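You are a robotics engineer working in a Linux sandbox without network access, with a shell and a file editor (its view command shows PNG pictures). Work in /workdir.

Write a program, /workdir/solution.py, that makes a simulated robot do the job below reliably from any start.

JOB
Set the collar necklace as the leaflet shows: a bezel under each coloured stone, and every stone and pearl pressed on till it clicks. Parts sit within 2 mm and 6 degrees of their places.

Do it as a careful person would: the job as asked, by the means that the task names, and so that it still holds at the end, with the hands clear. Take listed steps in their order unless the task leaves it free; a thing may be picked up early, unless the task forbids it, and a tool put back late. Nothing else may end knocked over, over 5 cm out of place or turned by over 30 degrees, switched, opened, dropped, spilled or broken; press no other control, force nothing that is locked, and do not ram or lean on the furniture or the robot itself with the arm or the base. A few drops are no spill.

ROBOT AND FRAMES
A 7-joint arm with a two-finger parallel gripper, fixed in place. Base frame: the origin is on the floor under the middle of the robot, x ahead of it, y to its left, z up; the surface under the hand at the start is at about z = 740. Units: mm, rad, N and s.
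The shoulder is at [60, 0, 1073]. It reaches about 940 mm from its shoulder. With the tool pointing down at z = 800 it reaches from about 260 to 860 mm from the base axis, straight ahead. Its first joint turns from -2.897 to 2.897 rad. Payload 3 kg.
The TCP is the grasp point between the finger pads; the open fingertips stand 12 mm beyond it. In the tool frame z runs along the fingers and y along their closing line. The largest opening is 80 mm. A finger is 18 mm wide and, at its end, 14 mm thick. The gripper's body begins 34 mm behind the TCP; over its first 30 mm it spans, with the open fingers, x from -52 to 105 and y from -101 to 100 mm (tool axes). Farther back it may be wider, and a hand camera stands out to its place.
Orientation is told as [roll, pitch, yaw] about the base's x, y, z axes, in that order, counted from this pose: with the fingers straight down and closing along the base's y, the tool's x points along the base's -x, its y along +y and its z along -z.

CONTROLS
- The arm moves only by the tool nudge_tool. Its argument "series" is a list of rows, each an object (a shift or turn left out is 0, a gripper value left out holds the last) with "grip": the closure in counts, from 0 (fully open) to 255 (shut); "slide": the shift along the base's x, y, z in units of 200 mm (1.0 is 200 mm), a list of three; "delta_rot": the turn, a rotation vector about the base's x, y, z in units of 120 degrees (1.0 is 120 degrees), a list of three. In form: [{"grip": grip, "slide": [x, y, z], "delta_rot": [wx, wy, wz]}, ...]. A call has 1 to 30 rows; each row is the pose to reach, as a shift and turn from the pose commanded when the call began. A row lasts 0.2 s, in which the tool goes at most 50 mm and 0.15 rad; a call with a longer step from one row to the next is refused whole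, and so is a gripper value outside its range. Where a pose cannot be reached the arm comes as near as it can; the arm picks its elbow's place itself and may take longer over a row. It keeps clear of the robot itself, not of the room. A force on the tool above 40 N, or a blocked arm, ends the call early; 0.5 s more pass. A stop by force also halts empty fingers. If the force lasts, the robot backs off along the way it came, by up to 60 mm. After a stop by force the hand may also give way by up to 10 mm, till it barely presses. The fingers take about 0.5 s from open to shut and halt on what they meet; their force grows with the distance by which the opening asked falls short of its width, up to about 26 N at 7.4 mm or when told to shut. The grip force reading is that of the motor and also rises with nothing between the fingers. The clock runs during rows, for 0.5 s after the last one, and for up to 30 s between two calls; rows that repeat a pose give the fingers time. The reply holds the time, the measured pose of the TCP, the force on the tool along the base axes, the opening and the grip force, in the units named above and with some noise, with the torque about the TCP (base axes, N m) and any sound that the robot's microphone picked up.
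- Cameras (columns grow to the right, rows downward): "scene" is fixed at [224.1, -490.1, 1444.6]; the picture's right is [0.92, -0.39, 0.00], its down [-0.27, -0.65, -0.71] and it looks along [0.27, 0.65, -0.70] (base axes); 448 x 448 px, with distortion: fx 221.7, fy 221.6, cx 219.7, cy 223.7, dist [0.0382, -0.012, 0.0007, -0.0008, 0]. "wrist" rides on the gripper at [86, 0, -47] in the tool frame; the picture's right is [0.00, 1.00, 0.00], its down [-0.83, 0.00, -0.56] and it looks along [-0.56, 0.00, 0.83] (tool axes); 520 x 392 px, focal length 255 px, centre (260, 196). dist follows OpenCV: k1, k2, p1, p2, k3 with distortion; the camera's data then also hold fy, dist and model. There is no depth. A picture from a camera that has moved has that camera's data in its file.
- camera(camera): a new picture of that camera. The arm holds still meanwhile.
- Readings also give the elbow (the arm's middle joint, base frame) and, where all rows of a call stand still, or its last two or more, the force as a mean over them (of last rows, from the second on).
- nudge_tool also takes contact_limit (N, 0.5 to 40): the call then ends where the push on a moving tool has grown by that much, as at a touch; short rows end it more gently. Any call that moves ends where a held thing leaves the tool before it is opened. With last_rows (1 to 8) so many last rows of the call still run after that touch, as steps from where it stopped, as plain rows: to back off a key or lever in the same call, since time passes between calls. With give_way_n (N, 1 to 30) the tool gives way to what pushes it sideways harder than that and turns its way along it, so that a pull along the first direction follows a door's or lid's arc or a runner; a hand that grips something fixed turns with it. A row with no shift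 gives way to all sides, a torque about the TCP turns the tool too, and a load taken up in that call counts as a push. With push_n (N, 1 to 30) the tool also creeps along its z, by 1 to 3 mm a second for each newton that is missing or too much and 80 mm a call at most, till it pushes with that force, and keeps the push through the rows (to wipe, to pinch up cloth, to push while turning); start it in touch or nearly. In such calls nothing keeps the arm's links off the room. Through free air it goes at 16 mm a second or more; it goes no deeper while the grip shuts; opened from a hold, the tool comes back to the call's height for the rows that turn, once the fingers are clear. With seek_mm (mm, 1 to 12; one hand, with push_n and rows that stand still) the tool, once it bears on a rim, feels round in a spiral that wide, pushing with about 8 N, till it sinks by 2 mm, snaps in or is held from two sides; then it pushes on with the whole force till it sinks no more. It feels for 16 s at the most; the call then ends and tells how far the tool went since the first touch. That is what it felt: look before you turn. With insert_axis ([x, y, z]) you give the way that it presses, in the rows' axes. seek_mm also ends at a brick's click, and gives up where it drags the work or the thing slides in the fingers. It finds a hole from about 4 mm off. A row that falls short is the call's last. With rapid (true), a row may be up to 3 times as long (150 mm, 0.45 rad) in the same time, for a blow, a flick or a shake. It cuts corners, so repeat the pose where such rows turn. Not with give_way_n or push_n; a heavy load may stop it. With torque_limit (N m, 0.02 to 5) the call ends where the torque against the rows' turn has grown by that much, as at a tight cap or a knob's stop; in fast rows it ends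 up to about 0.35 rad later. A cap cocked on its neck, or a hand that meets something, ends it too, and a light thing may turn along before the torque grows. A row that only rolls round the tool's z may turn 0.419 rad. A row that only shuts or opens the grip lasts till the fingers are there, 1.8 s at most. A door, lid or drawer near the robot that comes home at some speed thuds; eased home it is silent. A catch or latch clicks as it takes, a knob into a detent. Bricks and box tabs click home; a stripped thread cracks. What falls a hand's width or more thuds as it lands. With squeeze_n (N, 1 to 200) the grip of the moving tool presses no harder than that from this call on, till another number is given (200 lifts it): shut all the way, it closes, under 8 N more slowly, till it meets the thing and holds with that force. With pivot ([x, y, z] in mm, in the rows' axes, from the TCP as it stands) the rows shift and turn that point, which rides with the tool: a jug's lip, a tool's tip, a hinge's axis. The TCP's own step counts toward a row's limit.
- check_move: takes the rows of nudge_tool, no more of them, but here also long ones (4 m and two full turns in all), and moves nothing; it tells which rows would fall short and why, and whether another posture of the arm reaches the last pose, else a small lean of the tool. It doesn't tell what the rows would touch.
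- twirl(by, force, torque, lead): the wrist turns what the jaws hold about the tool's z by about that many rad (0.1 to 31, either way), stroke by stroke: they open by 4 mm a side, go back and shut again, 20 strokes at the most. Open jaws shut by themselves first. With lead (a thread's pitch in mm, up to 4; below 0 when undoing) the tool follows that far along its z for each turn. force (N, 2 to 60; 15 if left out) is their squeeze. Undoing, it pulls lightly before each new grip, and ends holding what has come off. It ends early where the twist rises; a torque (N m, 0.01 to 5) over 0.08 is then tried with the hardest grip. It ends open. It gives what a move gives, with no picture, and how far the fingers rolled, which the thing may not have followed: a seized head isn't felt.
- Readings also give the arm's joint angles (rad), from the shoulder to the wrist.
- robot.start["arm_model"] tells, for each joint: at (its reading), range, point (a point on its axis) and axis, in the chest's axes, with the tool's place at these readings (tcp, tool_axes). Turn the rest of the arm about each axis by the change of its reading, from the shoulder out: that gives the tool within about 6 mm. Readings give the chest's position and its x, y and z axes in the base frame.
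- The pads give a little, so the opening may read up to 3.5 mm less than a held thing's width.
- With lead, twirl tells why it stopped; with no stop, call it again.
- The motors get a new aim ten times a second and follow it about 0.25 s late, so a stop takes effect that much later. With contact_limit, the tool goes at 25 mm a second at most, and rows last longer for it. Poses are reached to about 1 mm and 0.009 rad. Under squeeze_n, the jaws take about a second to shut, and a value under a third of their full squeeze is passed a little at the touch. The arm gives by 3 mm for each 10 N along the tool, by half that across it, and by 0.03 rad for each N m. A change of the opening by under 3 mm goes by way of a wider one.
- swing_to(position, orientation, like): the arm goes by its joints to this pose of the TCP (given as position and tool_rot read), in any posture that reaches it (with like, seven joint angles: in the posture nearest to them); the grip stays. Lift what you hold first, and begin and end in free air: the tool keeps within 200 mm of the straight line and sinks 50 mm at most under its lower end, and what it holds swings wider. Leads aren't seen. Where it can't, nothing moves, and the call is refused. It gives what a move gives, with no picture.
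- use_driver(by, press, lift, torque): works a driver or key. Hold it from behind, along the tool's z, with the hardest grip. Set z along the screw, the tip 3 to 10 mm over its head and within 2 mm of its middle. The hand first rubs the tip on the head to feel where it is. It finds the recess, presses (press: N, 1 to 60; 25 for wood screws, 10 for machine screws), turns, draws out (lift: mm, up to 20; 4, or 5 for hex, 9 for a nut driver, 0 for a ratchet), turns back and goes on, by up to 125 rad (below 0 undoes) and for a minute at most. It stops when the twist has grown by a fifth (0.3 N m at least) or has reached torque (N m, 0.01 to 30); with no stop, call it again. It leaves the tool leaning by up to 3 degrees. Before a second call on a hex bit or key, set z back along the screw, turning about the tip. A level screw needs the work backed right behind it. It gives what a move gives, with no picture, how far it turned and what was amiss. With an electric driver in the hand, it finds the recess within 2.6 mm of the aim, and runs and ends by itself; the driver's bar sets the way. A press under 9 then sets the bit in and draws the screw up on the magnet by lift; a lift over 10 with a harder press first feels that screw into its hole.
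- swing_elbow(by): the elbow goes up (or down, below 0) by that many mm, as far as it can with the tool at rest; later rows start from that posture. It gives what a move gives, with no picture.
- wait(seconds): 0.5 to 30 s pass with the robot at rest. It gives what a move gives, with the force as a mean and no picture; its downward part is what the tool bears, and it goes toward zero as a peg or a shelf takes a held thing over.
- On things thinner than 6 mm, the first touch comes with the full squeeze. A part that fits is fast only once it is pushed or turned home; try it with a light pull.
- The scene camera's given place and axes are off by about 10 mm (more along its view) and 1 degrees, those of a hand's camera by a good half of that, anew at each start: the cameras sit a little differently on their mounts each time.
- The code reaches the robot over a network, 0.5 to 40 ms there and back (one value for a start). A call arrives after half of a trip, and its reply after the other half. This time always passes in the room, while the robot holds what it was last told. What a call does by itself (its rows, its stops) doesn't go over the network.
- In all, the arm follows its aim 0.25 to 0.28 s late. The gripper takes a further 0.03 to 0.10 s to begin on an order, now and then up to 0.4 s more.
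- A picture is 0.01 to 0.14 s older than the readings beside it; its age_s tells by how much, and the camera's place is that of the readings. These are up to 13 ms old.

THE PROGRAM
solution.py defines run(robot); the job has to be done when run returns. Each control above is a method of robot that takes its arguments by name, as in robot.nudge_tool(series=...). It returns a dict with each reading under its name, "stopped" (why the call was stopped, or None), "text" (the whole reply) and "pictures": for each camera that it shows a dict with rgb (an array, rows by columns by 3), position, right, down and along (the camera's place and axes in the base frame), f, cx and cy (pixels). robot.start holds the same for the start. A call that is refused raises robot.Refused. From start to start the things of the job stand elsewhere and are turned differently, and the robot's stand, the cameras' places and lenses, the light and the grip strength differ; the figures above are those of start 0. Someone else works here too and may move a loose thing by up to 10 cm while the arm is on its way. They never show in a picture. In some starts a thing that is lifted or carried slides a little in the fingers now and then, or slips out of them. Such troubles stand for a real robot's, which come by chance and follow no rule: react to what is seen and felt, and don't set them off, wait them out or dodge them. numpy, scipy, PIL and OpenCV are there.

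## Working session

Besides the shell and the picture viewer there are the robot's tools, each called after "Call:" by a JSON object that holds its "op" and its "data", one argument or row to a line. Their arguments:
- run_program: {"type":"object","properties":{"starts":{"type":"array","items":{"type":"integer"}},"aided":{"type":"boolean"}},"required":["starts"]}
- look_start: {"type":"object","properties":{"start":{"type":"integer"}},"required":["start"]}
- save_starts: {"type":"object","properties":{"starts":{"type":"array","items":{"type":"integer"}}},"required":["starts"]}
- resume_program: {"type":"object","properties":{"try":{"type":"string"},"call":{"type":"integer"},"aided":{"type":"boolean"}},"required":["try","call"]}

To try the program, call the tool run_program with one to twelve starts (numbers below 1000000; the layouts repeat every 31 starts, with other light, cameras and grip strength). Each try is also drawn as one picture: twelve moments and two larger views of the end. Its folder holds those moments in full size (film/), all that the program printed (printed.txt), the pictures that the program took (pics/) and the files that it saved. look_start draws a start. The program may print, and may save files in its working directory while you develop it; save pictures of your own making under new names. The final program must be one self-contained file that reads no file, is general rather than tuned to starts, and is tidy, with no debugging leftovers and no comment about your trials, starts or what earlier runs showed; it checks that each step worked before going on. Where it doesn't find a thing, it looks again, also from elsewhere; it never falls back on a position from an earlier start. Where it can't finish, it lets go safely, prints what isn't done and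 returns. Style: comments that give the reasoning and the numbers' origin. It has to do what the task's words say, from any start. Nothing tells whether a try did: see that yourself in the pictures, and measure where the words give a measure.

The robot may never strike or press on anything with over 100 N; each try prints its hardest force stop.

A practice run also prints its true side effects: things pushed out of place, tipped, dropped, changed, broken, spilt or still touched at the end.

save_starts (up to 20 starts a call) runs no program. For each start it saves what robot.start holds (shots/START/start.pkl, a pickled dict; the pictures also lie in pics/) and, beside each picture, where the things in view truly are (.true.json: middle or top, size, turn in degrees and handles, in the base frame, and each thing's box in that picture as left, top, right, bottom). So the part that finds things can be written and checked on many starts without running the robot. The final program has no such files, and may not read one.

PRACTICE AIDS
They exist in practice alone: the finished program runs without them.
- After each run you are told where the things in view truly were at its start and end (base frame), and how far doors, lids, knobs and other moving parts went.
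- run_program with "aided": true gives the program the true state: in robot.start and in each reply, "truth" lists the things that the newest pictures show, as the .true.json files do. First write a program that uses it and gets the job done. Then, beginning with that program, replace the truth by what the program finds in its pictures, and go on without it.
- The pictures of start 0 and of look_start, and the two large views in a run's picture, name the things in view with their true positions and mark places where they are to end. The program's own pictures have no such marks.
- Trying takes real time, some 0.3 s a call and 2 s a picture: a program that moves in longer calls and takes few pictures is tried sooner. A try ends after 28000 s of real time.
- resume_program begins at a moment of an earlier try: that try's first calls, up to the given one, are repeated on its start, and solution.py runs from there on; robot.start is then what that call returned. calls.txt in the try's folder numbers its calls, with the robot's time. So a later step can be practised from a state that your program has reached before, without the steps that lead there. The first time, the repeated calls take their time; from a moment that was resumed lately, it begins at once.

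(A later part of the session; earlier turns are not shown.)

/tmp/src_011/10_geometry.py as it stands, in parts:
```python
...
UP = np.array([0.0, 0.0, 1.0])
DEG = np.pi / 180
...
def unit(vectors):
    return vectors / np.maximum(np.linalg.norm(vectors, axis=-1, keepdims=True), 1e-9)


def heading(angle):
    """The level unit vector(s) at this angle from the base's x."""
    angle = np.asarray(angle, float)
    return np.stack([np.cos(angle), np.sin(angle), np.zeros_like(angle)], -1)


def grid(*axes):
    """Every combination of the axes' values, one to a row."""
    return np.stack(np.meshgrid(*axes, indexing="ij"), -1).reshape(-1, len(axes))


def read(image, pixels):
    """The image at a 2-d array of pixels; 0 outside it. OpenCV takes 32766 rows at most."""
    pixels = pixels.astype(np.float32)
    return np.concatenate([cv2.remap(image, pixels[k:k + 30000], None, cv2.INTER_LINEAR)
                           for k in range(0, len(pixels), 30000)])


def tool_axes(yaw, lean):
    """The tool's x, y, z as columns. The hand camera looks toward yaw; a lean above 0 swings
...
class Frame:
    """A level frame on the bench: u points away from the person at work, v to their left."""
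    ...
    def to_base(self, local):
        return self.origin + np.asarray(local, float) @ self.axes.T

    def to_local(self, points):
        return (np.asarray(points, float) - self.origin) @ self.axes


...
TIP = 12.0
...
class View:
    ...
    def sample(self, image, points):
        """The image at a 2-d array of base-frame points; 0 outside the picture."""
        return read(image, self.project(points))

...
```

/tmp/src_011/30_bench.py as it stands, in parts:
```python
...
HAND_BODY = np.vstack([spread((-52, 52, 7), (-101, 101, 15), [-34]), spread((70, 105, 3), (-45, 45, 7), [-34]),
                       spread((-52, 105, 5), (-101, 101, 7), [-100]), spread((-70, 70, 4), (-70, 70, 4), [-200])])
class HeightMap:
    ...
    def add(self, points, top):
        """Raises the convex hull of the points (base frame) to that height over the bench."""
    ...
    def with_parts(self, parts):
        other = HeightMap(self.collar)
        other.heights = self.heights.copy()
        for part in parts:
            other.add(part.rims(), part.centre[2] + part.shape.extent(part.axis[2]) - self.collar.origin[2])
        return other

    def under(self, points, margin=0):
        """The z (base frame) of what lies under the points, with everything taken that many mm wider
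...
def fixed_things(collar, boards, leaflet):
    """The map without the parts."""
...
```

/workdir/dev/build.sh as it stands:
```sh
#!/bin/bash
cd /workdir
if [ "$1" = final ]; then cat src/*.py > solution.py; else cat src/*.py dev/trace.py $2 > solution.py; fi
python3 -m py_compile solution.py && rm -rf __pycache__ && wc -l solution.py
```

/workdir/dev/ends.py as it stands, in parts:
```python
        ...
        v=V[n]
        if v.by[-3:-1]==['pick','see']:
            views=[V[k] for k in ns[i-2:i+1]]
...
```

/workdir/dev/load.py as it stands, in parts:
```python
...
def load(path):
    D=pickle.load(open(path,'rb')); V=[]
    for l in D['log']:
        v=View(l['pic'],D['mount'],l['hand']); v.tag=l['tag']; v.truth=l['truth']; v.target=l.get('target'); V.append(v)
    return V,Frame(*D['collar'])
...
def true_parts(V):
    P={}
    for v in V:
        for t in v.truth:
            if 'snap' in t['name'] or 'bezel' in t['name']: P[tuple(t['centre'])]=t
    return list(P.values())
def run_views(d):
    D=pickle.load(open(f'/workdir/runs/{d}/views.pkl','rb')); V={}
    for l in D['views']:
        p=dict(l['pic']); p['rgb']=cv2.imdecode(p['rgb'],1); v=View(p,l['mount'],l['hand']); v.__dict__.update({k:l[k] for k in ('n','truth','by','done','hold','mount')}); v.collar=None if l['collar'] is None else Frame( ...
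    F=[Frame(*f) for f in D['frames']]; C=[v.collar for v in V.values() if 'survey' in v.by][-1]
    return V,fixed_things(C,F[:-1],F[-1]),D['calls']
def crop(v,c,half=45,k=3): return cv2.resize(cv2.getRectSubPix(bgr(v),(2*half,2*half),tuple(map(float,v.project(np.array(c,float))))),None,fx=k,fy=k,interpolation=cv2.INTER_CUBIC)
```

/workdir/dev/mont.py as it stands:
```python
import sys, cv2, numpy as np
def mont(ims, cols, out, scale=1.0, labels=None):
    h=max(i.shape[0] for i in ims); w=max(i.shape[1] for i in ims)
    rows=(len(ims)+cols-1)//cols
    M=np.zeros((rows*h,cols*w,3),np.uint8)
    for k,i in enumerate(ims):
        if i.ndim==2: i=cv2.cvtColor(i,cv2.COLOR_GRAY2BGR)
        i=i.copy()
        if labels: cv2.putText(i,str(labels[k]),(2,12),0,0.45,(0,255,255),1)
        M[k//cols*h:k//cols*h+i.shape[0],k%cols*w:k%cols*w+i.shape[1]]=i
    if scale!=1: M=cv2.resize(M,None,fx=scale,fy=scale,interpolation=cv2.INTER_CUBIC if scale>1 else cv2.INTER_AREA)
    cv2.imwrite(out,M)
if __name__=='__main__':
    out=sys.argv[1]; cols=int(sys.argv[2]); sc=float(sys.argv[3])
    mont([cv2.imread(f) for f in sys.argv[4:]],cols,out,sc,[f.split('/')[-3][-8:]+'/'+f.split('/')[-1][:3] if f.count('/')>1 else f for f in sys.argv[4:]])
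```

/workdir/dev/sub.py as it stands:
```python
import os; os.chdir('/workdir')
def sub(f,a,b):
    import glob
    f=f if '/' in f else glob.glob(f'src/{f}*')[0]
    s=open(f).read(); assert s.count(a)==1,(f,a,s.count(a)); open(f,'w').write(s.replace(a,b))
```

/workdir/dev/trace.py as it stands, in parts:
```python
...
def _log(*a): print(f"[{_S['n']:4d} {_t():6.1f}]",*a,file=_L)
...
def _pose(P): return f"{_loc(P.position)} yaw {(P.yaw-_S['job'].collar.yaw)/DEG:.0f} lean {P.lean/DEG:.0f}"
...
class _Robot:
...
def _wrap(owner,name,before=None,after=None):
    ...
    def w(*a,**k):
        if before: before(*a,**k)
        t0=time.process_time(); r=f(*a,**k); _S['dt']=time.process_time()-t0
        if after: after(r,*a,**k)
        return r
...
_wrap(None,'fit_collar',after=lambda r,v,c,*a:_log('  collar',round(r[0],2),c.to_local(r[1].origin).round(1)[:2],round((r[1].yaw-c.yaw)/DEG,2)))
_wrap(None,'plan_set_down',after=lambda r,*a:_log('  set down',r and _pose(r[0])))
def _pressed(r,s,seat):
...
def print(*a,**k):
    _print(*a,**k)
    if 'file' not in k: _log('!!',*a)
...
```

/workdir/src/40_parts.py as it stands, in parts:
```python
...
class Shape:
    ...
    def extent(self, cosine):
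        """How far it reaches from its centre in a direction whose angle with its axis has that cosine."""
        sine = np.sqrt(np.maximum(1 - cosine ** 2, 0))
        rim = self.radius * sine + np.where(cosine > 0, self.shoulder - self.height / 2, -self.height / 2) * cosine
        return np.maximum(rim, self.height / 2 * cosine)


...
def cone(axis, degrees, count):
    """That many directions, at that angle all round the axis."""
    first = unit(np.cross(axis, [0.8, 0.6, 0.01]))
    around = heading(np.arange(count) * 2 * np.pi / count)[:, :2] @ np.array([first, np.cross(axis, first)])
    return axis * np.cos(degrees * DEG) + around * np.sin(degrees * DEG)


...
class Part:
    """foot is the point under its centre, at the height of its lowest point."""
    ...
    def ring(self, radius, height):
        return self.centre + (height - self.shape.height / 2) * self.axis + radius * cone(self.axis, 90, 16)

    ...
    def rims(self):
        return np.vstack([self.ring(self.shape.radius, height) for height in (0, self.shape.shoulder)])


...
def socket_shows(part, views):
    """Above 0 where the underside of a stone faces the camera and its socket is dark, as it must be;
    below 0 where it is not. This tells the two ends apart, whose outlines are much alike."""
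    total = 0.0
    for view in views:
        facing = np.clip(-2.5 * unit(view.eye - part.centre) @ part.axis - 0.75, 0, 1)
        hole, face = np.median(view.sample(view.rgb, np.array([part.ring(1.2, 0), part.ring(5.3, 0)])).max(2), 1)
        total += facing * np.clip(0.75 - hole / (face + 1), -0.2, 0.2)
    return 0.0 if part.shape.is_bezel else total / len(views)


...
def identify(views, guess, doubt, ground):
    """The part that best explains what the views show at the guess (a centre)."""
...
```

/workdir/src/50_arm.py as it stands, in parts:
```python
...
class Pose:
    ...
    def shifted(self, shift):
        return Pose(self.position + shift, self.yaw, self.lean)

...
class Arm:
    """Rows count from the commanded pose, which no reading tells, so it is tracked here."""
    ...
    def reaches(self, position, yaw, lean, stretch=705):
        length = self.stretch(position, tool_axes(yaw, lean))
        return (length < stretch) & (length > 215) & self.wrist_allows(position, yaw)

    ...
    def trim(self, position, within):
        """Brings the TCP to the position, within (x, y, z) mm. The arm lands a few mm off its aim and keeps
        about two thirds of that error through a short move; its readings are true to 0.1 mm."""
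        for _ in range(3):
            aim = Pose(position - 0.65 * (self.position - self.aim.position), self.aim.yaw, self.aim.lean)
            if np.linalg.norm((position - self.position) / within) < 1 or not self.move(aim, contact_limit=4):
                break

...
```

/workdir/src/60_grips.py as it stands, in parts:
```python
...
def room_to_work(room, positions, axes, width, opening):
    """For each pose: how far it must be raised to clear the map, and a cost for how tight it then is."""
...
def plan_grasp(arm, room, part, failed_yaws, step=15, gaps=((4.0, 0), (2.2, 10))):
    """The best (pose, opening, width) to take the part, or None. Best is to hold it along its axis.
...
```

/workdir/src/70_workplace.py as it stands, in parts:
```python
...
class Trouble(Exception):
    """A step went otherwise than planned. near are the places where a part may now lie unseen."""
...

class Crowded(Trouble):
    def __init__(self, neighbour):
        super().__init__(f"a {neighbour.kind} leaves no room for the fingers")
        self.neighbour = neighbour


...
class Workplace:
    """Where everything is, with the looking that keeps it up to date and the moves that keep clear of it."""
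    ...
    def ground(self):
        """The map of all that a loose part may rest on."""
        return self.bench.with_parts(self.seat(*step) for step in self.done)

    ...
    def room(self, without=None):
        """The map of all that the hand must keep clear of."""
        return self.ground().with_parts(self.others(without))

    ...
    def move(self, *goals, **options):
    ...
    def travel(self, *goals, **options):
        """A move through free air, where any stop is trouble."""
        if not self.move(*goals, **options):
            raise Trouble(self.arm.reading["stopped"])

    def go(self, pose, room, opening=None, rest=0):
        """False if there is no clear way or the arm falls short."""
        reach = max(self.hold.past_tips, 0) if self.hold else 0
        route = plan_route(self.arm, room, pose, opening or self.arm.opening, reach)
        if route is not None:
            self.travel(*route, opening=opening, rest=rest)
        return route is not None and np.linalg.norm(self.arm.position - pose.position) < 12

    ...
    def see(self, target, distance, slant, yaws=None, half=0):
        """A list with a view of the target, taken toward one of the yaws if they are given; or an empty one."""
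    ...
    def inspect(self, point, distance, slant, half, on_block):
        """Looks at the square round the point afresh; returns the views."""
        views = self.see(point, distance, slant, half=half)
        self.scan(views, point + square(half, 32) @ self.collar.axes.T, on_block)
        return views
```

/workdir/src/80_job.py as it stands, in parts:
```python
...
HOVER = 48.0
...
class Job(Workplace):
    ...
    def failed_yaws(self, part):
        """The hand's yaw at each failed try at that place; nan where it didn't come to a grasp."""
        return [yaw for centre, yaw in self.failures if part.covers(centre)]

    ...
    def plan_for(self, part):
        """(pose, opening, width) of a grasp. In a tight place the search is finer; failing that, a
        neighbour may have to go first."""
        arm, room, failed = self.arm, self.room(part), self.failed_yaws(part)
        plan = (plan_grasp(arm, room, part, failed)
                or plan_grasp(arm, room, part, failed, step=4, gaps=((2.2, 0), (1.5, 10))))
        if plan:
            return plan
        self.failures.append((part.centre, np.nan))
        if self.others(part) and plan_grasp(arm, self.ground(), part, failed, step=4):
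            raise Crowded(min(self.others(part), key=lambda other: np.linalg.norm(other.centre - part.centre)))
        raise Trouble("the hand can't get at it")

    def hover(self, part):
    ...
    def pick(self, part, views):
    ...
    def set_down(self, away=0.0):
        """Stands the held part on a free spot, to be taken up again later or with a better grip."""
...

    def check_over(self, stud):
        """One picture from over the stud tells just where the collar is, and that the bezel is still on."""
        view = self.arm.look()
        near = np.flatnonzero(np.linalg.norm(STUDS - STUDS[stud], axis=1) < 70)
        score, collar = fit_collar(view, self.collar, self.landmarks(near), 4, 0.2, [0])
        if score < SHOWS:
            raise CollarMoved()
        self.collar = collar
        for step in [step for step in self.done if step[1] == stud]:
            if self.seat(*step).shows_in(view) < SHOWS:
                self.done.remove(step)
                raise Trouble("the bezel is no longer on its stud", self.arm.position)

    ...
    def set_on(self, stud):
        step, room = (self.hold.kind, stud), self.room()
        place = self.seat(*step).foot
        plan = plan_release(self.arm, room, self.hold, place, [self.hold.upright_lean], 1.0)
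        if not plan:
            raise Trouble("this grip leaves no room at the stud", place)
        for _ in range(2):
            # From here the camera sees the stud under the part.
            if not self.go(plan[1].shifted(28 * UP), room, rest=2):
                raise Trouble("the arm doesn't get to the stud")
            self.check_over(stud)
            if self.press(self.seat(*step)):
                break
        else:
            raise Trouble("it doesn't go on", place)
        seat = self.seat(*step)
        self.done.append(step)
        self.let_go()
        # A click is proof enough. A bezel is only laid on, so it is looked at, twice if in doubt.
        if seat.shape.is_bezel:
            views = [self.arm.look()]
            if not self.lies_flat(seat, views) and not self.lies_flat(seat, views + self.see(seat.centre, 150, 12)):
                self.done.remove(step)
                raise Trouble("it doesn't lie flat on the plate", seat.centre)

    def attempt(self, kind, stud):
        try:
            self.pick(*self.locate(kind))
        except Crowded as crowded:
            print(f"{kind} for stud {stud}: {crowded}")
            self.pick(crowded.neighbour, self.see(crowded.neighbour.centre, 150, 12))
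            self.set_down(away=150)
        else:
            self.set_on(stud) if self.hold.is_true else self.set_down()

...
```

```bash
cd /workdir; python3 - <<'E'
import pickle
D=pickle.load(open('runs/013_start14/views.pkl','rb'))
print([v['by'] for v in D['views'] if v['n']==588], [t for v in D['views'] if v['n']==588 for t in v['truth'] if 'pearl' in t['name']][:1])
E
sed -i "s/if v.by\[-3:-1\]==\['pick','see'\]:/if v.by[-2:]==['pick','see']:/" dev/ends.py; python3 dev/ends.py > /tmp/ends.txt; wc -l /tmp/ends.txt; grep -v " 1[5-8][0-9] |" /tmp/ends.txt | cut -c1-170
```

```text
[['work', 'attempt', 'pick', 'see']] [{'name': 'snap pearl', 'centre': [173.0, 674.0, 753.0], 'size': [15.0, 14.0, 13.0], 'yaw': -130.0, 'tilt': 0, 'foot_top_z': [746.0, 759.0]}]
63 /tmp/ends.txt
111 339 pearl 90 | sc 0.62 err 1.0 tilt 90 [] | sc 0.65 err 2.2 tilt 96 [(1.0, 1.09)]
1114 362 pearl 90 | sc 0.43 err 0.2 tilt 90 [] | sc 0.47 err 2.1 tilt 91 [(1.0, 1.02)]
1115 429 pearl 90 | sc 0.60 err 0.5 tilt 92 [] | sc 0.55 err 1.8 tilt 93 [(1.0, 0.86), (1.0, 0.96)]
1115 515 pearl 90 | sc 0.59 err 0.1 tilt 90 [] | sc 0.56 err 2.6 tilt 90 [(0.9, 0.92), (1.0, 0.94)]
115 385 pearl 90 | sc 0.72 err 0.9 tilt 91 [] | sc 0.63 err 2.4 tilt 89 [(1.0, 1.09), (1.0, 1.15)]
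116 377 pearl 90 | sc 0.62 err 1.0 tilt 90 [] | sc 0.64 err 2.9 tilt 94 [(1.0, 0.99)]
121 284 orange 90 | sc 0.63 err 0.9 tilt 94 [(1.0, 0.48)] | sc 0.44 err 1.7 tilt 90 []
121 379 orange 90 | sc 0.65 err 0.8 tilt 89 [] | sc 0.66 err 3.5 tilt 94 [(1.0, 1.05), (1.0, 1.04)]
121 492 pearl 90 | sc 0.60 err 1.0 tilt 90 [] | sc 0.61 err 2.4 tilt 95 [(1.0, 1.06)]
1212 587 teal s 90 | sc 0.62 err 0.6 tilt 90 [(1.0, 0.34)] | sc 0.36 err 3.1 tilt 90 []
1212 733 pearl 90 | sc 0.77 err 0.2 tilt 89 [] | sc 0.81 err 2.0 tilt 96 [(0.1, 1.11), (1.0, 1.09)]
1214 463 pearl 90 | sc 0.23 err 0.8 tilt 90 [] | sc 0.23 err 3.2 tilt 90 [(1.0, 0.98), (1.0, 0.99)]
1214 482 pearl 90 | sc 0.47 err 0.4 tilt 90 [] | sc 0.47 err 1.9 tilt 91 [(1.0, 1.03)]
1214 636 pearl 90 | sc 0.73 err 0.9 tilt 93 [(1.0, 0.48), (1.0, 0.5)] | sc 0.63 err 1.6 tilt 90 []
1214 653 pearl 90 | sc 0.75 err 0.8 tilt 93 [(1.0, 0.49), (1.0, 0.54)] | sc 0.63 err 1.8 tilt 90 []
1214 667 pearl 90 | sc 0.74 err 1.1 tilt 93 [(1.0, 0.46), (1.0, 0.51)] | sc 0.64 err 1.1 tilt 90 []
1214 682 pearl 90 | sc 0.60 err 0.7 tilt 98 [(0.0, 1.07), (1.0, 0.56)] | sc 0.56 err 3.0 tilt 76 [(0.1, 1.04)]
1214 699 pearl 90 | sc 0.61 err 0.6 tilt 97 [(0.0, 0.91), (1.0, 0.51)] | sc 0.54 err 2.8 tilt 76 [(0.1, 1.1)]
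1214 715 pearl 90 | sc 0.55 err 0.6 tilt 98 [(0.1, 0.95)] | sc 0.52 err 2.9 tilt 79 [(0.2, 1.07), (1.0, 1.08)]
1214 729 pearl 90 | sc 0.73 err 0.6 tilt 90 [(1.0, 0.45)] | sc 0.54 err 1.3 tilt 90 []
123 350 red st 90 | sc 0.47 err 0.4 tilt 90 [] | sc 0.35 err 3.1 tilt 100 [(1.0, 0.86), (1.0, 0.9)]
123 553 purple 90 | sc 0.31 err 0.8 tilt 89 [(1.0, 0.75)] | sc 0.14 err 2.6 tilt 90 []
123 569 purple 90 | sc 0.50 err 0.9 tilt 90 [(0.7, 0.34), (1.0, 0.56)] | sc 0.39 err 2.0 tilt 90 []
123 588 purple 90 | sc 0.54 err 0.7 tilt 91 [(0.8, 0.36), (1.0, 0.54)] | sc 0.50 err 2.2 tilt 90 []
123 601 purple 90 | sc 0.49 err 0.7 tilt 90 [(0.7, 0.35), (1.0, 0.39)] | sc 0.41 err 2.4 tilt 90 []
128 576 red st 80 | sc 0.35 err 0.5 tilt 92 [(0.2, 0.73)] | sc 0.30 err 2.7 tilt 101 [(1.0, 0.83)]
128 589 red st 88 | sc 0.46 err 0.6 tilt 90 [(0.4, 0.49)] | sc 0.28 err 3.6 tilt 90 [(1.0, 0.92)]
128 875 pearl 90 | sc 0.72 err 1.1 tilt 92 [(0.6, 0.74), (1.0, 0.42)] | sc 0.55 err 1.7 tilt 88 []
129 337 orange 90 | sc 0.50 err 0.3 tilt 89 [] | sc 0.35 err 1.8 tilt 101 [(1.0, 0.94), (1.0, 0.94)]
129 587 pearl 90 | sc 0.68 err 0.4 tilt 92 [(1.0, 0.58)] | sc 0.45 err 1.6 tilt 90 []
1312 521 purple 90 | sc 0.44 err 0.6 tilt 90 [] | sc 0.42 err 2.3 tilt 91 [(1.0, 1.07), (1.0, 1.06)]
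1314 338 teal s 90 | sc 0.43 err 0.2 tilt 90 [] | sc 0.46 err 2.2 tilt 94 [(1.0, 0.97)]
1314 561 pearl 90 | sc 0.49 err 1.7 tilt 92 [(1.0, 0.72)] | sc 0.45 err 0.4 tilt 90 []
1314 588 pearl 90 | sc 0.78 err 2.6 tilt 93 [(0.1, 1.13), (1.0, 1.09)] | sc 0.70 err 0.4 tilt 90 []
1314 617 pearl 90 | sc 0.71 err 0.4 tilt 90 [] | sc 0.78 err 2.2 tilt 94 [(0.1, 1.12), (1.0, 1.11)]
1314 645 pearl 90 | sc 0.54 err 1.9 tilt 90 [(0.3, 1.09), (1.0, 1.0)] | sc 0.44 err 0.6 tilt 90 []
1314 673 pearl 90 | sc 0.69 err 0.5 tilt 90 [] | sc 0.77 err 1.5 tilt 95 [(0.2, 1.21), (1.0, 1.07)]
1314 702 pearl 90 | sc 0.74 err 1.1 tilt 90 [(1.0, 0.52)] | sc 0.57 err 1.0 tilt 90 []
1314 752 pearl 90 | sc 0.55 err 0.8 tilt 90 [] | sc 0.56 err 3.3 tilt 90 [(0.9, 0.84), (1.0, 0.88)]
133 435 orange 90 | sc 0.61 err 0.7 tilt 90 [(1.0, 0.35)] | sc 0.40 err 2.8 tilt 90 []
135 513 purple 90 | sc 0.40 err 0.8 tilt 90 [] | sc 0.34 err 1.8 tilt 103 [(1.0, 0.96), (1.0, 0.96)]
135 603 pearl 90 | sc 0.80 err 0.8 tilt 90 [] | sc 0.82 err 2.6 tilt 95 [(1.0, 1.05)]
137 310 orange 148 | sc 0.58 err 0.7 tilt 151 [(1.0, 0.45)] | sc 0.45 err 1.2 tilt 31 []
137 325 orange 90 | sc 0.70 err 0.8 tilt 93 [(0.0, 0.62)] | sc 0.52 err 2.6 tilt 90 [(1.0, 1.01), (1.0, 0.99)]
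137 474 pearl 90 | sc 0.56 err 0.5 tilt 90 [(1.0, 0.93)] | sc 0.40 err 2.0 tilt 90 []
137 554 pearl 90 | sc 0.79 err 0.5 tilt 92 [(1.0, 0.36)] | sc 0.58 err 1.9 tilt 90 []
138 690 purple 90 | sc 0.46 err 1.0 tilt 90 [] | sc 0.42 err 3.1 tilt 90 [(1.0, 0.88), (1.0, 0.92)]
```

```bash
cd /workdir; cat > /tmp/e.py <<'E'
exec(open('/workdir/dev/sub.py').read())
sub('40','''    total = 0.0
    for view in views:
        facing = np.clip(-2.5 * unit(view.eye - part.centre) @ part.axis - 0.75, 0, 1)
        hole, face = np.median(view.sample(view.rgb, np.array([part.ring(1.2, 0), part.ring(5.3, 0)])).max(2), 1)
        total += facing * np.clip(0.75 - hole / (face + 1), -0.2, 0.2)
    return 0.0 if part.shape.is_bezel else total / len(views)
''','''    if part.shape.is_bezel:
        return 0.0
    facing = np.array([np.clip(-2.5 * unit(view.eye - part.centre) @ part.axis - 0.75, 0, 1) for view in views])
    rings = np.array([part.ring(1.2, 0), part.ring(5.3, 0)])
    hole, face = np.array([np.median(view.sample(view.rgb, rings).max(2), 1) for view in views]).T
    # A socket is about half as bright as the face round it.
    return facing @ np.clip(0.7 - hole / (face + 1), -0.15, 0.15) / max(facing.sum(), 1)
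''')
E
python3 /tmp/e.py
grep -A4 "== pearl 10" runs/013_start7/log.txt | grep inspect | tail -2 | cut -c1-200
cat > /tmp/b.py <<'E'
exec(open('/workdir/dev/load.py').read())
ims=[]
for d,n,p,h in (('013_start5',664,[-55.2,80.9,33],70),('013_start7',450,[-26.1,112.7,33.4],70),('013_start12',112,[177.7,-327.6,4.7],140)):
    V,G,_=run_views(d); v=V[n]; c=v.collar.to_base(p); im=cv2.resize(crop(v,c,h,3),(420,420)); ims.append(im)
cv2.imwrite('/workdir/view/p.png',np.hstack(ims))
E
python3 /tmp/b.py
```

```text
[ 653 1152.3]   inspect [-27.1, 114.2, 32.3] 150 1 cpu 2.3 [('pearl', 0.87, 96)]
[ 656 1162.3]   inspect [-25.0, 113.1, 31.7] 150 1 cpu 1.6 [('pearl', 0.93, 116)]
```

View /workdir/view/p.png

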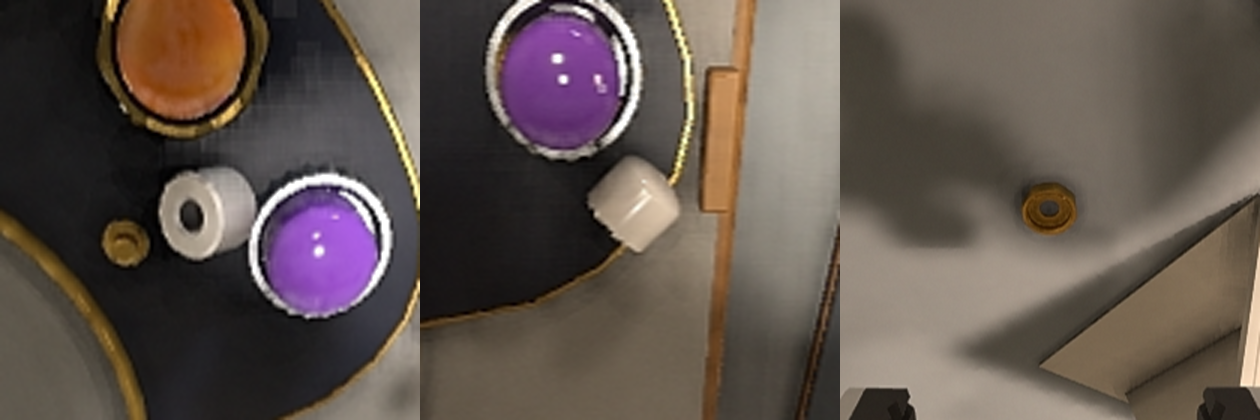

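```bash
cd /workdir; cat > /tmp/push.py <<'E'
def plan_push(arm, room, part, failed_yaws):
    """(pose, shift) for the shut fingers to push the part out of a corner to where it can be grasped, or None."""
    ways, turns, leans, backs = grid(np.arange(0, 360, 15) * DEG, np.arange(-360, 361, 30) * DEG,
                                     np.array([-40, -20, 0, 20]) * DEG, [11, 16, 22]).T
    yaws, along = ways + turns, heading(ways)
    axes = tool_axes(yaws, leans)
    starts = (part.foot - along * (part.shape.radius + backs)[:, None] - TIP * axes[..., 2]
              + 9 * np.abs(np.sin(leans))[:, None] * UP)
    shifts = along * (backs + PUSH - 11)[:, None]
    good = np.flatnonzero(arm.reaches(starts, yaws, leans) & arm.reaches(starts + shifts, yaws, leans))
    maps = [room.with_parts([part]), room, room, room]
    lift, tight = np.max([room_to_work(things, starts[good] + shifts[good] * k / 3, axes[good], 0, 0)
                          for k, things in enumerate(maps)], 0)
    # The part should meet nothing on its way, and not fall off the block.
    path = room.under(part.foot + along[good, None] * np.linspace(4, PUSH + part.shape.radius, 8)[:, None], 4) - part.foot[2]
    cost = (3 * lift + tight + 40 * (path.max(1) > 3) + 30 * (path.min(1) < -7) + 15 * np.abs(np.sin(2 * turns[good]))
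            + 10 * np.abs(leans[good]) + 3 * np.abs(yaws[good] - arm.aim.yaw)
            + sum(30 * (np.abs(yaws[good] - failed) < 0.3) for failed in failed_yaws))
    tried = set()
    for k in np.argsort(cost):
        n = good[k]
        if lift[k] < 2 * (part.centre[2] - part.foot[2]) - 3 and ways[n] not in tried:
            tried.add(ways[n])
            if plan_grasp(arm, room, Part(part.kind, part.foot + PUSH * along[n], part.axis), []):
                print('cost',cost[k],'lift',lift[k],'tight',tight[k],len(tried))
                return Pose(starts[n] + lift[k] * UP, yaws[n], leans[n]), shifts[n]
    print('none',len(good),lift.min(),len(tried))
    return None
PUSH=25.0
E
cat dev/mc.py | head -20; cat > /tmp/c.py <<'E'
exec(open('/workdir/dev/load.py').read()); exec(open('/tmp/push.py').read())
import types
def fake(v):
    a=Arm.__new__(Arm); a.shoulder=np.array([60.,0,1073]); a.aim=Pose(v.hand[0],v.collar.yaw); return a
for d,n,p in (('013_start5',664,[-55.2,80.9,33]),('013_start7',450,[-26.1,112.7,33.4]),('013_start12',112,[177.7,-327.6,4.7])):
    V,G,_=run_views(d); v=V[n]; W=Workplace(fake(v)); W.bench=G; W.collar,W.done=v.collar,v.done; g=W.ground()
    q=identify([v],v.collar.to_base(p),4,g); t0=time.time(); r=plan_push(W.arm,g,q,[])
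    print(d,q.kind,round(time.time()-t0,1),r and (v.collar.to_local(r[0].position).round(),round((r[0].yaw-v.collar.yaw)/DEG),round(r[0].lean/DEG),(r[1]@v.collar.axes).round()))
    if not r:
        HAND_BODY[:105,0]*=32/52
        print('slim',plan_grasp(W.arm,g,q,[],step=4,gaps=((2.2,0),)),plan_push(W.arm,g,q,[]))
        HAND_BODY[:105,0]*=52/32
E
python3 /tmp/c.py
```

```text
exec(open('/workdir/dev/load.py').read())
class R: pass
rng=np.random.default_rng(0)
for s in [int(a) for a in sys.argv[2:]]:
    V,G,calls=run_views(f'011_start{s}'); C=G.collar
    r=R(); r.start=pickle.load(open(f'shots/{s}/start.pkl','rb')); arm=Arm(r)
    n=0; bad=[]; fine=0; t0=time.time()
    while n<int(sys.argv[1]):
        kind=['silver bezel','teal stone','pearl'][n%3]
        # a part's place, moved by up to 100 mm
        p=np.array([rng.uniform(-170,110),rng.choice([-1,1])*rng.uniform(160,430),0])+rng.uniform(40,100)*heading(rng.uniform(0,7))
        f=C.to_base(p); f[2]=G.under(f); P=Part(kind,f)
        if f[2]>C.origin[2]+7 or G.under(P.rims(),2).max()>f[2]+0.1 or p[0]<-185: continue
        n+=1; arm.aim=Pose([0,0,0],C.yaw)
        if plan_grasp(arm,G,P,[]) is None:
            fine+=1
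            if plan_grasp(arm,G,P,[],4,((2.2,0),(1.5,10))) is None: bad.append((kind[-5:],p[:2].round().astype(int).tolist(),int(np.hypot(*f[:2]))))
    print(s,'fine',fine,'bad',len(bad),bad,round(time.time()-t0))
none 2867 13.286548683761453 0
013_start5 pearl 2.0 None
none 2867 13.286548683761453 0
slim None None
cost 34.47559543740417 lift 9.900001525878906 tight 4.0 1
013_start7 pearl 2.1 (array([-35., 142.,  46.]), 15, 0, array([  9., -35.,   0.]))
none 440 47.53011236113878 0
013_start12 gold bezel 0.5 None
none 440 12.801293731070132 0
slim None None
```

```bash
cd /workdir; for d in runs/01[0-3]_start*; do awk -v d=${d#runs/} '/holds/{h=$0} /grasp  \(/{g=$0} /left the tool|no longer between|slipp/ && /call/ && !/FAKE/{print d; print "   " substr(g,15,70); print "   " substr($0,15,60); n=6} n>0 && /study/{print "   " substr($0,15,70); n=0}' $d/log.txt; done 2>/dev/null | head -60
```

```text
010_start12
   
      call {} pos [-83.5, -80.9, 67.3] F [0.2, 0.5, -0.5] w 0.0
011_start12
   
      call {} pos [-86.8, 20.9, 76.3] F [2.3, -1.1, -0.9] w 0.3
     study orange stone [13.2, 358.9, 14.7] tilt 1 sc 0.81 TRUE snap ston
011_start4
   
      call {} pos [-46.9, 102.5, 75.4] F [-0.5, 0.1, 0.9] w 0.0
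     study purple stone [6.0, -75.8, 32.9] tilt 3 sc 0.42 TRUE snap stone
011_start6
   
      call {} pos [-50.7, 68.5, 73.0] F [0.3, -0.7, -0.5] w 0.1
     study pearl [-104.5, 267.8, 12.7] tilt 1 sc 0.86 TRUE snap pearl d=[
011_start8
   
      call {} pos [-47.3, 100.2, 68.2] F [-0.7, -0.1, -0.7] w 0
     study silver bezel [-29.9, -14.9, 29.7] tilt 1 sc 0.72 TRUE bezel d=
012_start8
     grasp  ('[40.7, -434.4, 14.6] yaw 0 lean -0', 8.0)
      call {} pos [-102.6, -46.5, 66.8] F [0.3, 0.2, -0.5] w 0.
     study silver bezel [-38.9, -218.5, 9.7] tilt 1 sc 1.29 TRUE bezel d=
012_start9
     grasp  ('[-122.3, -378.1, 25.8] yaw 0 lean 2', 8.0)
      call {} pos [-113.9, -148.5, 63.7] F [-4.1, 5.2, 0.5] w 0
     study red stone [-118.0, -306.6, 15.5] tilt 2 sc 0.53 TRUE large sna
```

```bash
cd /workdir; cat > /tmp/push.py <<'E'
def plan_drag(arm, room, part, failed_yaws):
    """(pose, shift) for the shut fingertips to rest on a part that can't be grasped where it lies, and to
    draw it to where it can; or None."""
    yaws, leans, across, along = grid(arm.aim.yaw + np.arange(-240, 241, 10) * DEG, np.arange(-40, 21, 10) * DEG,
                                      [-5, 0, 5], [-11, 0, 11]).T
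    axes = tool_axes(yaws, leans)
    # A leaning hand touches with the lower edge of its fingertips, an upright one anywhere on them.
    touch = np.column_stack([np.where(leans == 0, across, 9 * np.sign(leans)), along, np.full_like(along, TIP)])
    positions = part.centre + part.shape.extent(part.axis[2]) * UP - (axes @ touch[..., None])[..., 0]
    good = np.flatnonzero(arm.reaches(positions, yaws, leans))
    good = good[room_to_work(room, positions[good], axes[good], 0, 0)[0] == 0]
    plans = []
    for way in heading(np.arange(0, 360, 15) * DEG) if len(good) else ():
        # The part should meet nothing on its way, and not fall off the block.
        path = room.under(part.foot + way * np.linspace(0, DRAG, 8)[:, None], int(0.7 * part.shape.radius)) - part.foot[2]
        lift, tight = np.max([room_to_work(room, positions[good] + way * DRAG * t, axes[good], 0, 0) for t in (0.3, 0.6, 1)], 0)
        cost = (1000 * (lift > 0) + 1000 * ~arm.reaches(positions[good] + way * DRAG, yaws[good], leans[good]) + tight
                + 40 * (path[2:].max() > 3) + 30 * (path.min() < -7) + 20 * np.abs(leans[good]) + np.hypot(across, along)[good] / 2
                + 3 * np.abs(yaws[good] - arm.aim.yaw) + sum(30 * (np.abs(yaws[good] - failed) < 0.3) for failed in failed_yaws))
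        plans.append((cost.min(), good[cost.argmin()], way * DRAG))
    for cost, k, shift in sorted(plans, key=lambda plan: plan[0]):
        if cost < 1000 and plan_grasp(arm, room, Part(part.kind, part.foot + shift, part.axis), []):
            print(len(good),'cost',cost,touch[k])
            return Pose(positions[k], yaws[k], leans[k]), shift
    print('none',len(good),[round(p[0]) for p in plans])
    return None
DRAG=30.0
plan_push=plan_drag
E
python3 /tmp/c.py; python3 -c "
exec(open('/workdir/dev/load.py').read()); print(tool_axes(0,0.3)@[9,0,0])"
```

```text
654 cost 5.5 [ 0. 11. 12.]
013_start5 pearl 7.0 (array([-55.,  70.,  55.]), 0, 0, array([ 26., -15.,   0.]))
1051 cost 0.0 [ 0.  0. 12.]
013_start7 pearl 11.5 (array([-28., 114.,  54.]), 0, 0, array([ 21., -21.,   0.]))
none 0 []
013_start12 gold bezel 0.1 None
none 0 []
slim None None
[-8.5980284   0.         -2.65968186]
```

```bash
cd /workdir; cat > /tmp/mc2.py <<'E'
exec(open('/workdir/dev/load.py').read())
class R: pass
rng=np.random.default_rng(0); tot=dict(n=0,coarse=0,fine=0,far=0,slim=0,both=0)
def ok(arm,G,P,st=705,slim=False):
    Arm.reaches.__defaults__=(st,)
    if slim: HAND_BODY[:105,0]*=32/52
    r=plan_grasp(arm,G,P,[],4,((2.2,0),(1.5,10)))
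    if slim: HAND_BODY[:105,0]*=52/32
    Arm.reaches.__defaults__=(705,)
    return r is not None
for d in sorted(glob.glob('runs/011_start*')):
    s=int(d.split('start')[1]); V,G,calls=run_views(os.path.basename(d)); C=G.collar
    r=R(); r.start=pickle.load(open(f'shots/{s}/start.pkl','rb')); arm=Arm(r)
    T=true_parts([v for v in V.values() if 'survey' in v.by and not v.done])
    for t in T*2:
        kind='pearl' if 'pearl' in t['name'] else 'silver bezel' if 'bezel' in t['name'] else 'teal stone'
        f=np.array(t['centre'],float)+rng.uniform(40,100)*heading(rng.uniform(0,7)); f[2]=G.under(f); P=Part(kind,f); p=C.to_local(f)
        if f[2]>C.origin[2]+7 or G.under(P.rims(),4).max()>f[2]+0.1 or p[0]<-185: continue
        tot['n']+=1; arm.aim=Pose([0,0,0],C.yaw)
        if plan_grasp(arm,G,P,[]) is None:
            tot['coarse']+=1
            if not ok(arm,G,P):
                tot['fine']+=1; a,b,c=ok(arm,G,P,716),ok(arm,G,P,705,True),ok(arm,G,P,716,True)
                tot['far']+=not a; tot['slim']+=not b; tot['both']+=not c
                print(s,kind,p[:2].round(),int(np.hypot(*f[:2])),a,b,c)
print(tot)
E
timeout 560 python3 /tmp/mc2.py
```

```text
1 teal stone [208. 459.] 942 False False False
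1 silver bezel [ 182. -313.] 748 False True True
12 pearl [210. 215.] 879 False False False
14 silver bezel [164. 356.] 930 False False False
14 silver bezel [161. 330.] 917 False False False
15 silver bezel [ 205. -358.] 959 False False False
3 teal stone [140. 308.] 954 False False False
3 pearl [138. 147.] 902 False False True
5 teal stone [191. 279.] 914 False False True
5 teal stone [123. 469.] 920 False False False
6 teal stone [162. 302.] 901 True False True
6 teal stone [177. 365.] 944 False False False
8 silver bezel [191. 379.] 966 False False False
8 silver bezel [164. 359.] 932 True False True
8 teal stone [ 98. 499.] 959 False False False
{'n': 310, 'coarse': 15, 'fine': 15, 'far': 13, 'slim': 14, 'both': 10}
```

```bash
cd /workdir; cat >> src/60_grips.py <<'E'


def plan_drag(arm, room, part, failed_yaws):
    """(pose, shift) for the shut fingertips to rest on a part that can't be grasped where it lies, and to
    draw it 30 mm to where it can; or None."""
    yaws, leans, across, along = grid(arm.aim.yaw + np.arange(-240, 241, 15) * DEG, np.arange(-40, 21, 20) * DEG,
                                      [-5, 0, 5], [-11, 0, 11]).T
    axes = tool_axes(yaws, leans)
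    # An upright hand can touch with any point of its fingertips, a leaning one only with their lower edge.
    touch = np.column_stack([np.where(leans == 0, across, 9 * np.sign(leans)), along, np.full_like(along, TIP)])
    positions = part.centre + part.shape.extent(part.axis[2]) * UP - (axes @ touch[..., None])[..., 0]
    plain_cost = (20 * np.abs(leans) + np.hypot(across, along) / 2 + 3 * np.abs(yaws - arm.aim.yaw)
                  + sum(30 * (np.abs(yaws - failed) < 0.3) for failed in failed_yaws))
    good = np.flatnonzero(arm.reaches(positions, yaws, leans) & (room_to_work(room, positions, axes, 0, 0)[0] == 0))
    good, plans = good[np.argsort(plain_cost[good])[:100]], []
    for shift in 30 * cone(UP, 90, 24) if len(good) else ():
        lift, tight = np.max([room_to_work(room, positions[good] + shift * t, axes[good], 0, 0) for t in (0.5, 1)], 0)
        # The part should meet nothing on its way, and not fall off the block.
        path = room.under(part.foot + shift * np.linspace(0.3, 1, 6)[:, None], 5) - part.foot[2]
        cost = np.where(lift == 0, plain_cost[good] + tight + 40 * (path.max() > 3) + 30 * (path.min() < -7), np.inf)
        plans.append((cost.min(), good[cost.argmin()], shift))
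    for cost, k, shift in sorted(plans, key=lambda plan: plan[0]):
        if cost < np.inf and plan_grasp(arm, room, Part(part.kind, part.foot + shift, part.axis), []):
            return Pose(positions[k], yaws[k], leans[k]), shift
    return None
E
cat > /tmp/e.py <<'E'
exec(open('/workdir/dev/sub.py').read())
sub('70','''class Crowded(Trouble):
    def __init__(self, neighbour):
        super().__init__(f"a {neighbour.kind} leaves no room for the fingers")
        self.neighbour = neighbour
''','''class NoGrasp(Trouble):
    def __init__(self, part):
        super().__init__("the fingers can't take it where it lies")
        self.part = part
''')
sub('80','''        """(pose, opening, width) of a grasp. In a tight place the search is finer; failing that, a
        neighbour may have to go first."""''','''        """(pose, opening, width) of a grasp. In a tight place the search is finer."""''')
sub('80','''        if plan:
            return plan
        self.failures.append((part.centre, np.nan))
        if self.others(part) and plan_grasp(arm, self.ground(), part, failed, step=4):
            raise Crowded(min(self.others(part), key=lambda other: np.linalg.norm(other.centre - part.centre)))
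        raise Trouble("the hand can't get at it")
''','''        if not plan:
            self.failures.append((part.centre, np.nan))
            raise NoGrasp(part)
        return plan
''')
sub('80','''    def check_over(self, stud):''','''    def make_room(self, part):
        """Takes away the loose neighbour that is in the fingers' way, or else draws the part out of its corner."""
        arm, others = self.arm, self.others(part)
        if others and plan_grasp(arm, self.ground(), part, [], step=4):
            neighbour = min(others, key=lambda other: np.linalg.norm(other.centre - part.centre))
            self.pick(neighbour, self.see(neighbour.centre, 150, 12))
            self.set_down(away=150)
            return
        plan = plan_drag(arm, self.room(part), part, self.failed_yaws(part))
        if not plan or not self.go(plan[0].shifted(10 * UP), self.room(), opening=0):
            raise Trouble("the hand can't get at it")
        pose, shift = plan
        self.failures.append((part.centre, pose.yaw))
        arm.trim(pose.position + 10 * UP, (0.6, 0.6, 2))
        self.move(pose.shifted(-4 * UP), step=2.5, contact_limit=3)
        self.move(arm.aim.shifted(shift), step=4, contact_limit=8)
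        self.travel(arm.aim.shifted(HOVER * UP))
        self.inspect(part.centre + shift, 200, 12, 80, on_block=True)

    def check_over(self, stud):''')
sub('80','''        except Crowded as crowded:
            print(f"{kind} for stud {stud}: {crowded}")
            self.pick(crowded.neighbour, self.see(crowded.neighbour.centre, 150, 12))
            self.set_down(away=150)
''','''        except NoGrasp as trouble:
            print(f"{kind} for stud {stud}: {trouble}")
            self.make_room(trouble.part)
''')
sub('dev/trace.py','''_wrap(None,'plan_set_down\'''','''_wrap(None,'plan_drag',after=lambda r,*a:_log('  drag',round(_S['dt'],1),r and (_pose(r[0]),(r[1]@_S['job'].collar.axes).round())))
_wrap(None,'plan_set_down\'''')
E
python3 /tmp/e.py
cat > dev/mkresume.py <<'E'
# usage: mkresume.py RUN N  -> /tmp/resume.py : restores the program's state at view N of that run
import sys,pickle,numpy as np
D=pickle.load(open(f'/workdir/runs/{sys.argv[1]}/views.pkl','rb')); n=int(sys.argv[2])
v=[v for v in D['views'] if v['n']<=n][-1]; c=[c for c in D['calls'] if c['n']<=n][-1]
C=[w['collar'] for w in D['views'] if 'survey' in w['by']][-1]
open('/tmp/resume.py','w').write(f'''
def _cal(s):
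    s.arm.mount=np.array({v['mount'].tolist()}); s.collar=Frame(*{v['collar'].tolist()}); s.done={v['done']}
    F=[Frame(*f) for f in {[f.tolist() for f in D['frames']]}]; _S['frames']=[np.r_[f.origin,f.yaw] for f in F]
    s.bench=fixed_things(Frame(*{C.tolist()}),F[:-1],F[-1]); s.arm.aim=Pose({c['aim'].tolist()},{c['yaw']},{c['lean']}); s.arm.aim_axes=s.arm.aim.axes
    return [None]*4
Job.calibrate=_cal
_survey=Job.survey
def _sv(s,views):
    if views[0] is None: s.surveys=1; s.inspect(s.collar.to_base({sys.argv[3]}),200,12,64,True)
    else: _survey(s,views)
Job.survey=_sv
''')
E
python3 dev/mkresume.py 013_start5 664 "[-55,81,26]"; dev/build.sh x /tmp/resume.py; sed -n '663,666p' runs/013_start5/calls.txt | cut -c1-150
```

```text
1753 solution.py
663 1151.6 s nudge_tool
664 1151.6 s camera
665 1160.0 s nudge_tool
666 1161.3 s nudge_tool
```

Call:
{"op": "resume_program", "data": {
  "try": "013_start5",
  "call": 664,
  "aided": true
}}

```text
start 5: the program ran to its end; ended at 1322 s after 87 calls; force stops 1, the hardest at 40 N; side effects: none; picture: runs/014_start5/film.png
truly, at the start (base frame, mm): bezel middle [636.0, 214.0, 750.0], turned 72.0 degrees; bezel middle [797.0, 278.0, 748.0], turned -56.0 degrees; bezel middle [96.0, 710.0, 744.0], turned -142.0 degrees; large bezel middle [719.0, 173.0, 750.0], turned -168.0 degrees; bezel middle [746.0, 81.0, 744.0], turned -52.0 degrees; bezel middle [168.0, 578.0, 744.0], turned 111.0 degrees; bezel middle [805.0, 346.0, 744.0], turned -113.0 degrees; snap stone middle [404.0, 736.0, 749.0], turned 51.0 degrees; snap stone middle [232.0, 803.0, 749.0], turned -94.0 degrees; snap stone middle [413.0, 669.0, 749.0], turned 166.0 degrees; large snap stone middle [525.0, 227.0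, 751.0], turned -70.0 degrees; snap stone middle [682.0, 235.0, 755.0], turned -136.0 degrees; snap stone middle [381.0, 639.0, 755.0], turned -1.0 degrees; snap stone middle [882.0, 253.0, 749.0], turned -121.0 degrees; snap pearl middle [597.0, 144.0, 747.0], turned 130.0 degrees; snap pearl middle [129.0, 682.0, 747.0], turned 130.0 degrees
truly, at the end (base frame, mm): bezel middle [469.0, 360.0, 770.0], turned 116.0 degrees; bezel middle [402.0, 459.0, 770.0], turned -37.0 degrees; bezel middle [407.0, 500.0, 770.0], turned -64.0 degrees; large bezel middle [434.0, 384.0, 770.0], turned 152.0 degrees; bezel middle [552.0, 358.0, 770.0], turned -102.0 degrees; bezel middle [510.0, 351.0, 770.0], turned 173.0 degrees; bezel middle [411.0, 418.0, 770.0], turned 103.0 degrees; snap stone middle [551.0, 357.0, 778.0], turned 48.0 degrees; snap stone middle [401.0, 458.0, 778.0], turned -78.0 degrees; snap stone middle [469.0, 360.0, 778.0], turned 164.0 degrees; large snap stone middle [434.0, 383.0, 779.0], turned -68.0 degrees; snap stone middle [411.0, 417.0, 778.0], turned -96.0 degrees; snap stone middle [474.0, 453.0, 774.0], turned 75.0 degrees; snap stone middle [647.0, 388.0, 749.0], turned -126.0 degrees; snap pearl middle [443.0, 425.0, 776.0], turned 129.0 degrees; snap pearl middle [369.0, 590.0, 753.0], turned 109.0 degrees
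The last look doesn't confirm the orange stone on stud 1.
The last look doesn't confirm the purple stone on stud 6.
The last look doesn't confirm the pearl on stud 7.
The last look doesn't confirm the pearl on stud 8.
18 of 18 parts are set.
wall 286 sim 1322.3
```

```bash
cd /workdir; cut -c1-250 runs/014_start5/log.txt | head -60
```

```text
[   1 1154.0]    OFF AIM 6.6 [-20.4, 80.0, 180.4] [0.398, 0.504, 0.578, 1.871, -0.36, 0.873, 0.363]
[   2 1154.0]   inspect [-55.0, 81.0, 26.0] 200 1 cpu 6.4 [('orange stone', 0.7, 90)]
[   2 1154.0] == pearl 10
[   4 1160.9]   inspect [-35.7, 21.1, 35.8] 150 1 cpu 2.9 [('orange stone', 0.58, 91)]
[   6 1165.8]   collar 0.3 [0.  1.4] 1.0
[   6 1165.8]   collar 0.3 [-1.4  4.2] 1.0
[  10 1171.3]   collar 0.27 [ 0.3 -1.1] -0.5
[  10 1171.3]   collar 0.26 [0.1 0.1] 0.0
[  12 1174.1] leaflet [134.0, -39.5, 0.0] 0.2
[  30 1195.3] board [-42.5, -274.8, 0.0] 0.15
[  30 1195.3] board [-38.8, 267.5, 0.0] 0.15
[  30 1195.3] survey 5 cpu 113
[  30 1195.3]      orange stone [-34.5, 20.4, 33.5] tilt 90 sc 0.29 TRUE snap stone d=[-0.3, -0.3, 0.7] tilt=90 z=[764.0, 783.0]
[  30 1195.3]      pearl [-11.1, 190.9, 12.7] tilt 1 sc 0.86 TRUE snap pearl d=[-0.1, -0.4, 0.5] tilt=0 z=[746.0, 759.0]
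[  30 1195.3]      pearl [-111.7, 426.1, 7.0] tilt 4 sc 0.78 TRUE snap pearl d=[0.2, 0.4, 0.2] tilt=0 z=[740.0, 753.0]
[  30 1195.3]      pearl [32.1, 141.6, 6.5] tilt 160 sc 0.66 TRUE snap pearl d=[-1.5, -0.7, 0.6] tilt=171 z=[739.0, 755.0]
[  30 1195.3]      purple stone [41.0, -148.3, 8.7] tilt 1 sc 0.54 TRUE snap stone d=[-0.5, -0.9, 0.5] tilt=0 z=[740.0, 757.0]
[  32 1227.8]   inspect [32.1, 141.6, 6.5] 150 1 cpu 1.7 [('pearl', 0.94, 170)]
[  32 1227.8]   grasp  ('[31.1, 147.4, 18.8] yaw 90 lean 5', 8.0)
[  36 1236.7]   study pearl [31.1, 142.0, 6.9] tilt 171 sc 0.93 TRUE snap pearl d=[-0.6, -0.3, 0.3] tilt=171 z=[739.0, 755.0] 2
[  38 1241.2]   study pearl [31.0, 142.0, 6.7] tilt 169 sc 0.92 TRUE snap pearl d=[-0.4, -0.2, 0.4] tilt=171 z=[739.0, 755.0] 3
[  38 1241.2]   grasp  ('[31.0, 149.7, 15.4] yaw -90 lean 21', 8.0)
[  40 1245.9]    call {'contact_limit': 4} pos [30.9, 150.1, 32.7] F [-0.3, 0.0, -0.2] w 23.2 0.0 heard None | None
[  41 1247.4]    call {'contact_limit': 4} pos [31.3, 151.3, 15.9] F [-0.3, 0.5, -1.0] w 23.2 0.0 heard None | None
[  42 1248.9]    call {'contact_limit': 4} pos [30.1, 149.7, 15.5] F [-0.3, 0.0, -0.5] w 23.2 0.0 heard None | None
[  43 1250.8]   holds 14.2 off [-4.6, 0.0, 11.3] axis [0.18, 0.06, 0.98] true=False
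[  43 1250.8]   set down [-0.1, 229.7, 25.3] yaw -80 lean -48
[  45 1254.9]    call {'contact_limit': 3} pos [0.0, 229.4, 24.4] F [-0.1, 0.2, 0.5] w 14.1 21.9 heard None | None
[  47 1258.5] == pearl 10
[  49 1262.6]   inspect [-1.0, 235.0, 12.5] 150 1 cpu 1.0 [('pearl', 0.97, 1), ('pearl', 0.81, 93)]
[  49 1262.6]   grasp  ('[0.7, 235.4, 21.9] yaw 103 lean -44', 8.0)
[  51 1267.9]   study pearl [1.4, 231.4, 13.5] tilt 92 sc 0.76 TRUE snap pearl d=[0.1, -0.8, -0.3] tilt=90 z=[743.0, 763.0] 2
[  53 1270.9]   study pearl [1.3, 231.3, 13.5] tilt 93 sc 0.88 TRUE snap pearl d=[0.1, -0.7, -0.4] tilt=90 z=[743.0, 763.0] 3
[  53 1270.9]   grasp  ('[0.3, 235.4, 21.9] yaw 104 lean -44', 8.0)
[  55 1275.3]    call {'contact_limit': 4} pos [1.3, 235.5, 38.7] F [-0.6, -0.4, -0.5] w 23.2 0.1 heard None | None
[  56 1276.0]    call {'contact_limit': 4} pos [-0.1, 235.4, 38.6] F [-0.1, 1.6, 0.0] w 23.2 0.1 heard None | None
[  57 1276.7]    call {'contact_limit': 4} pos [0.6, 234.5, 21.3] F [0.3, -0.5, 1.1] w 23.2 0.1 heard None | None
[  58 1279.4]   holds 14.4 off [-3.1, 0.0, 7.8] axis [-0.75, -0.0, -0.66] true=False
[  58 1279.4]   set down [-35.1, 261.0, 21.5] yaw 44 lean 22
[  60 1284.4]    call {'contact_limit': 3} pos [-34.3, 261.4, 22.1] F [0.0, -0.3, 0.7] w 14.4 22.2 heard None | None
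[  62 1287.8] == pearl 10
[  64 1290.7]   inspect [-31.0, 265.0, 12.5] 150 1 cpu 0.8 [('pearl', 0.97, 1)]
[  64 1290.7]   grasp  ('[-31.6, 262.7, 21.2] yaw 0 lean -1', 8.0)
[  66 1293.4]   study pearl [-31.9, 262.9, 12.5] tilt 0 sc 0.94 TRUE snap pearl d=[-0.1, -1.1, 0.7] tilt=0 z=[746.0, 759.0] 2
[  66 1293.4]   grasp  ('[-31.9, 262.9, 21.0] yaw 0 lean 0', 8.0)
[  68 1295.8]    call {'contact_limit': 4} pos [-32.3, 263.0, 38.1] F [0.5, -0.3, -0.8] w 22.6 0.1 heard None | None
[  69 1296.6]    call {'contact_limit': 4} pos [-31.3, 262.5, 21.9] F [-0.6, 0.2, -0.1] w 22.6 0.0 heard None | None
[  70 1298.1]    call {'contact_limit': 4} pos [-31.4, 262.5, 20.7] F [0.6, -0.1, 0.5] w 22.6 0.1 heard None | None
[  71 1300.0]   holds 14.0 off [0.5, 0.0, 8.3] axis [-0.0, -0.01, -1.0] true=True
[  72 1302.6]   over TRUE snap pearl d=[-1.2, 0.0, 0.9] tilt=0 z=[796.0, 809.0]
[  73 1302.6]   collar 0.4 [ 0.3 -0.9] 0.0
[  74 1302.6]    call {'contact_limit': 4} pos [-46.6, 64.4, 52.2] F [0.3, -0.6, -0.6] w 14.0 21.8 heard None | None
[  75 1304.0]    call {'contact_limit': 4} pos [-46.7, 64.3, 51.0] F [-0.8, -0.8, -0.3] w 14.0 21.9 heard None | None
[  76 1304.7]    call {'contact_limit': 4} pos [-47.8, 63.5, 52.1] F [0.0, 0.1, -0.1] w 14.0 21.6 heard None | None
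[  77 1305.5]    call {'contact_limit': 4} pos [-46.8, 63.3, 52.2] F [0.9, 0.9, 0.7] w 14.0 22.1 heard None | None
[  78 1306.2]    call {'contact_limit': 9} pos [-47.2, 63.9, 43.7] F [-1.9, -2.8, 6.1] w 14.0 21.8 heard snap | None
[  78 1307.7]   pressed True off [-0.2, -0.3, -0.1] [-46.9, 64.0, 41.4] yaw -50 lean 0 TRUE snap pearl d=[-0.8, -0.6, 0.7] tilt=0 z=[769.0, 782.0]
[  82 1313.9]   collar 0.32 [-0.7  0.7] 0.0
[  82 1313.9]   collar 0.33 [-0.7  3.5] 1.0
[  86 1319.8]   collar 0.29 [-0.4 -0.4] -0.5
```

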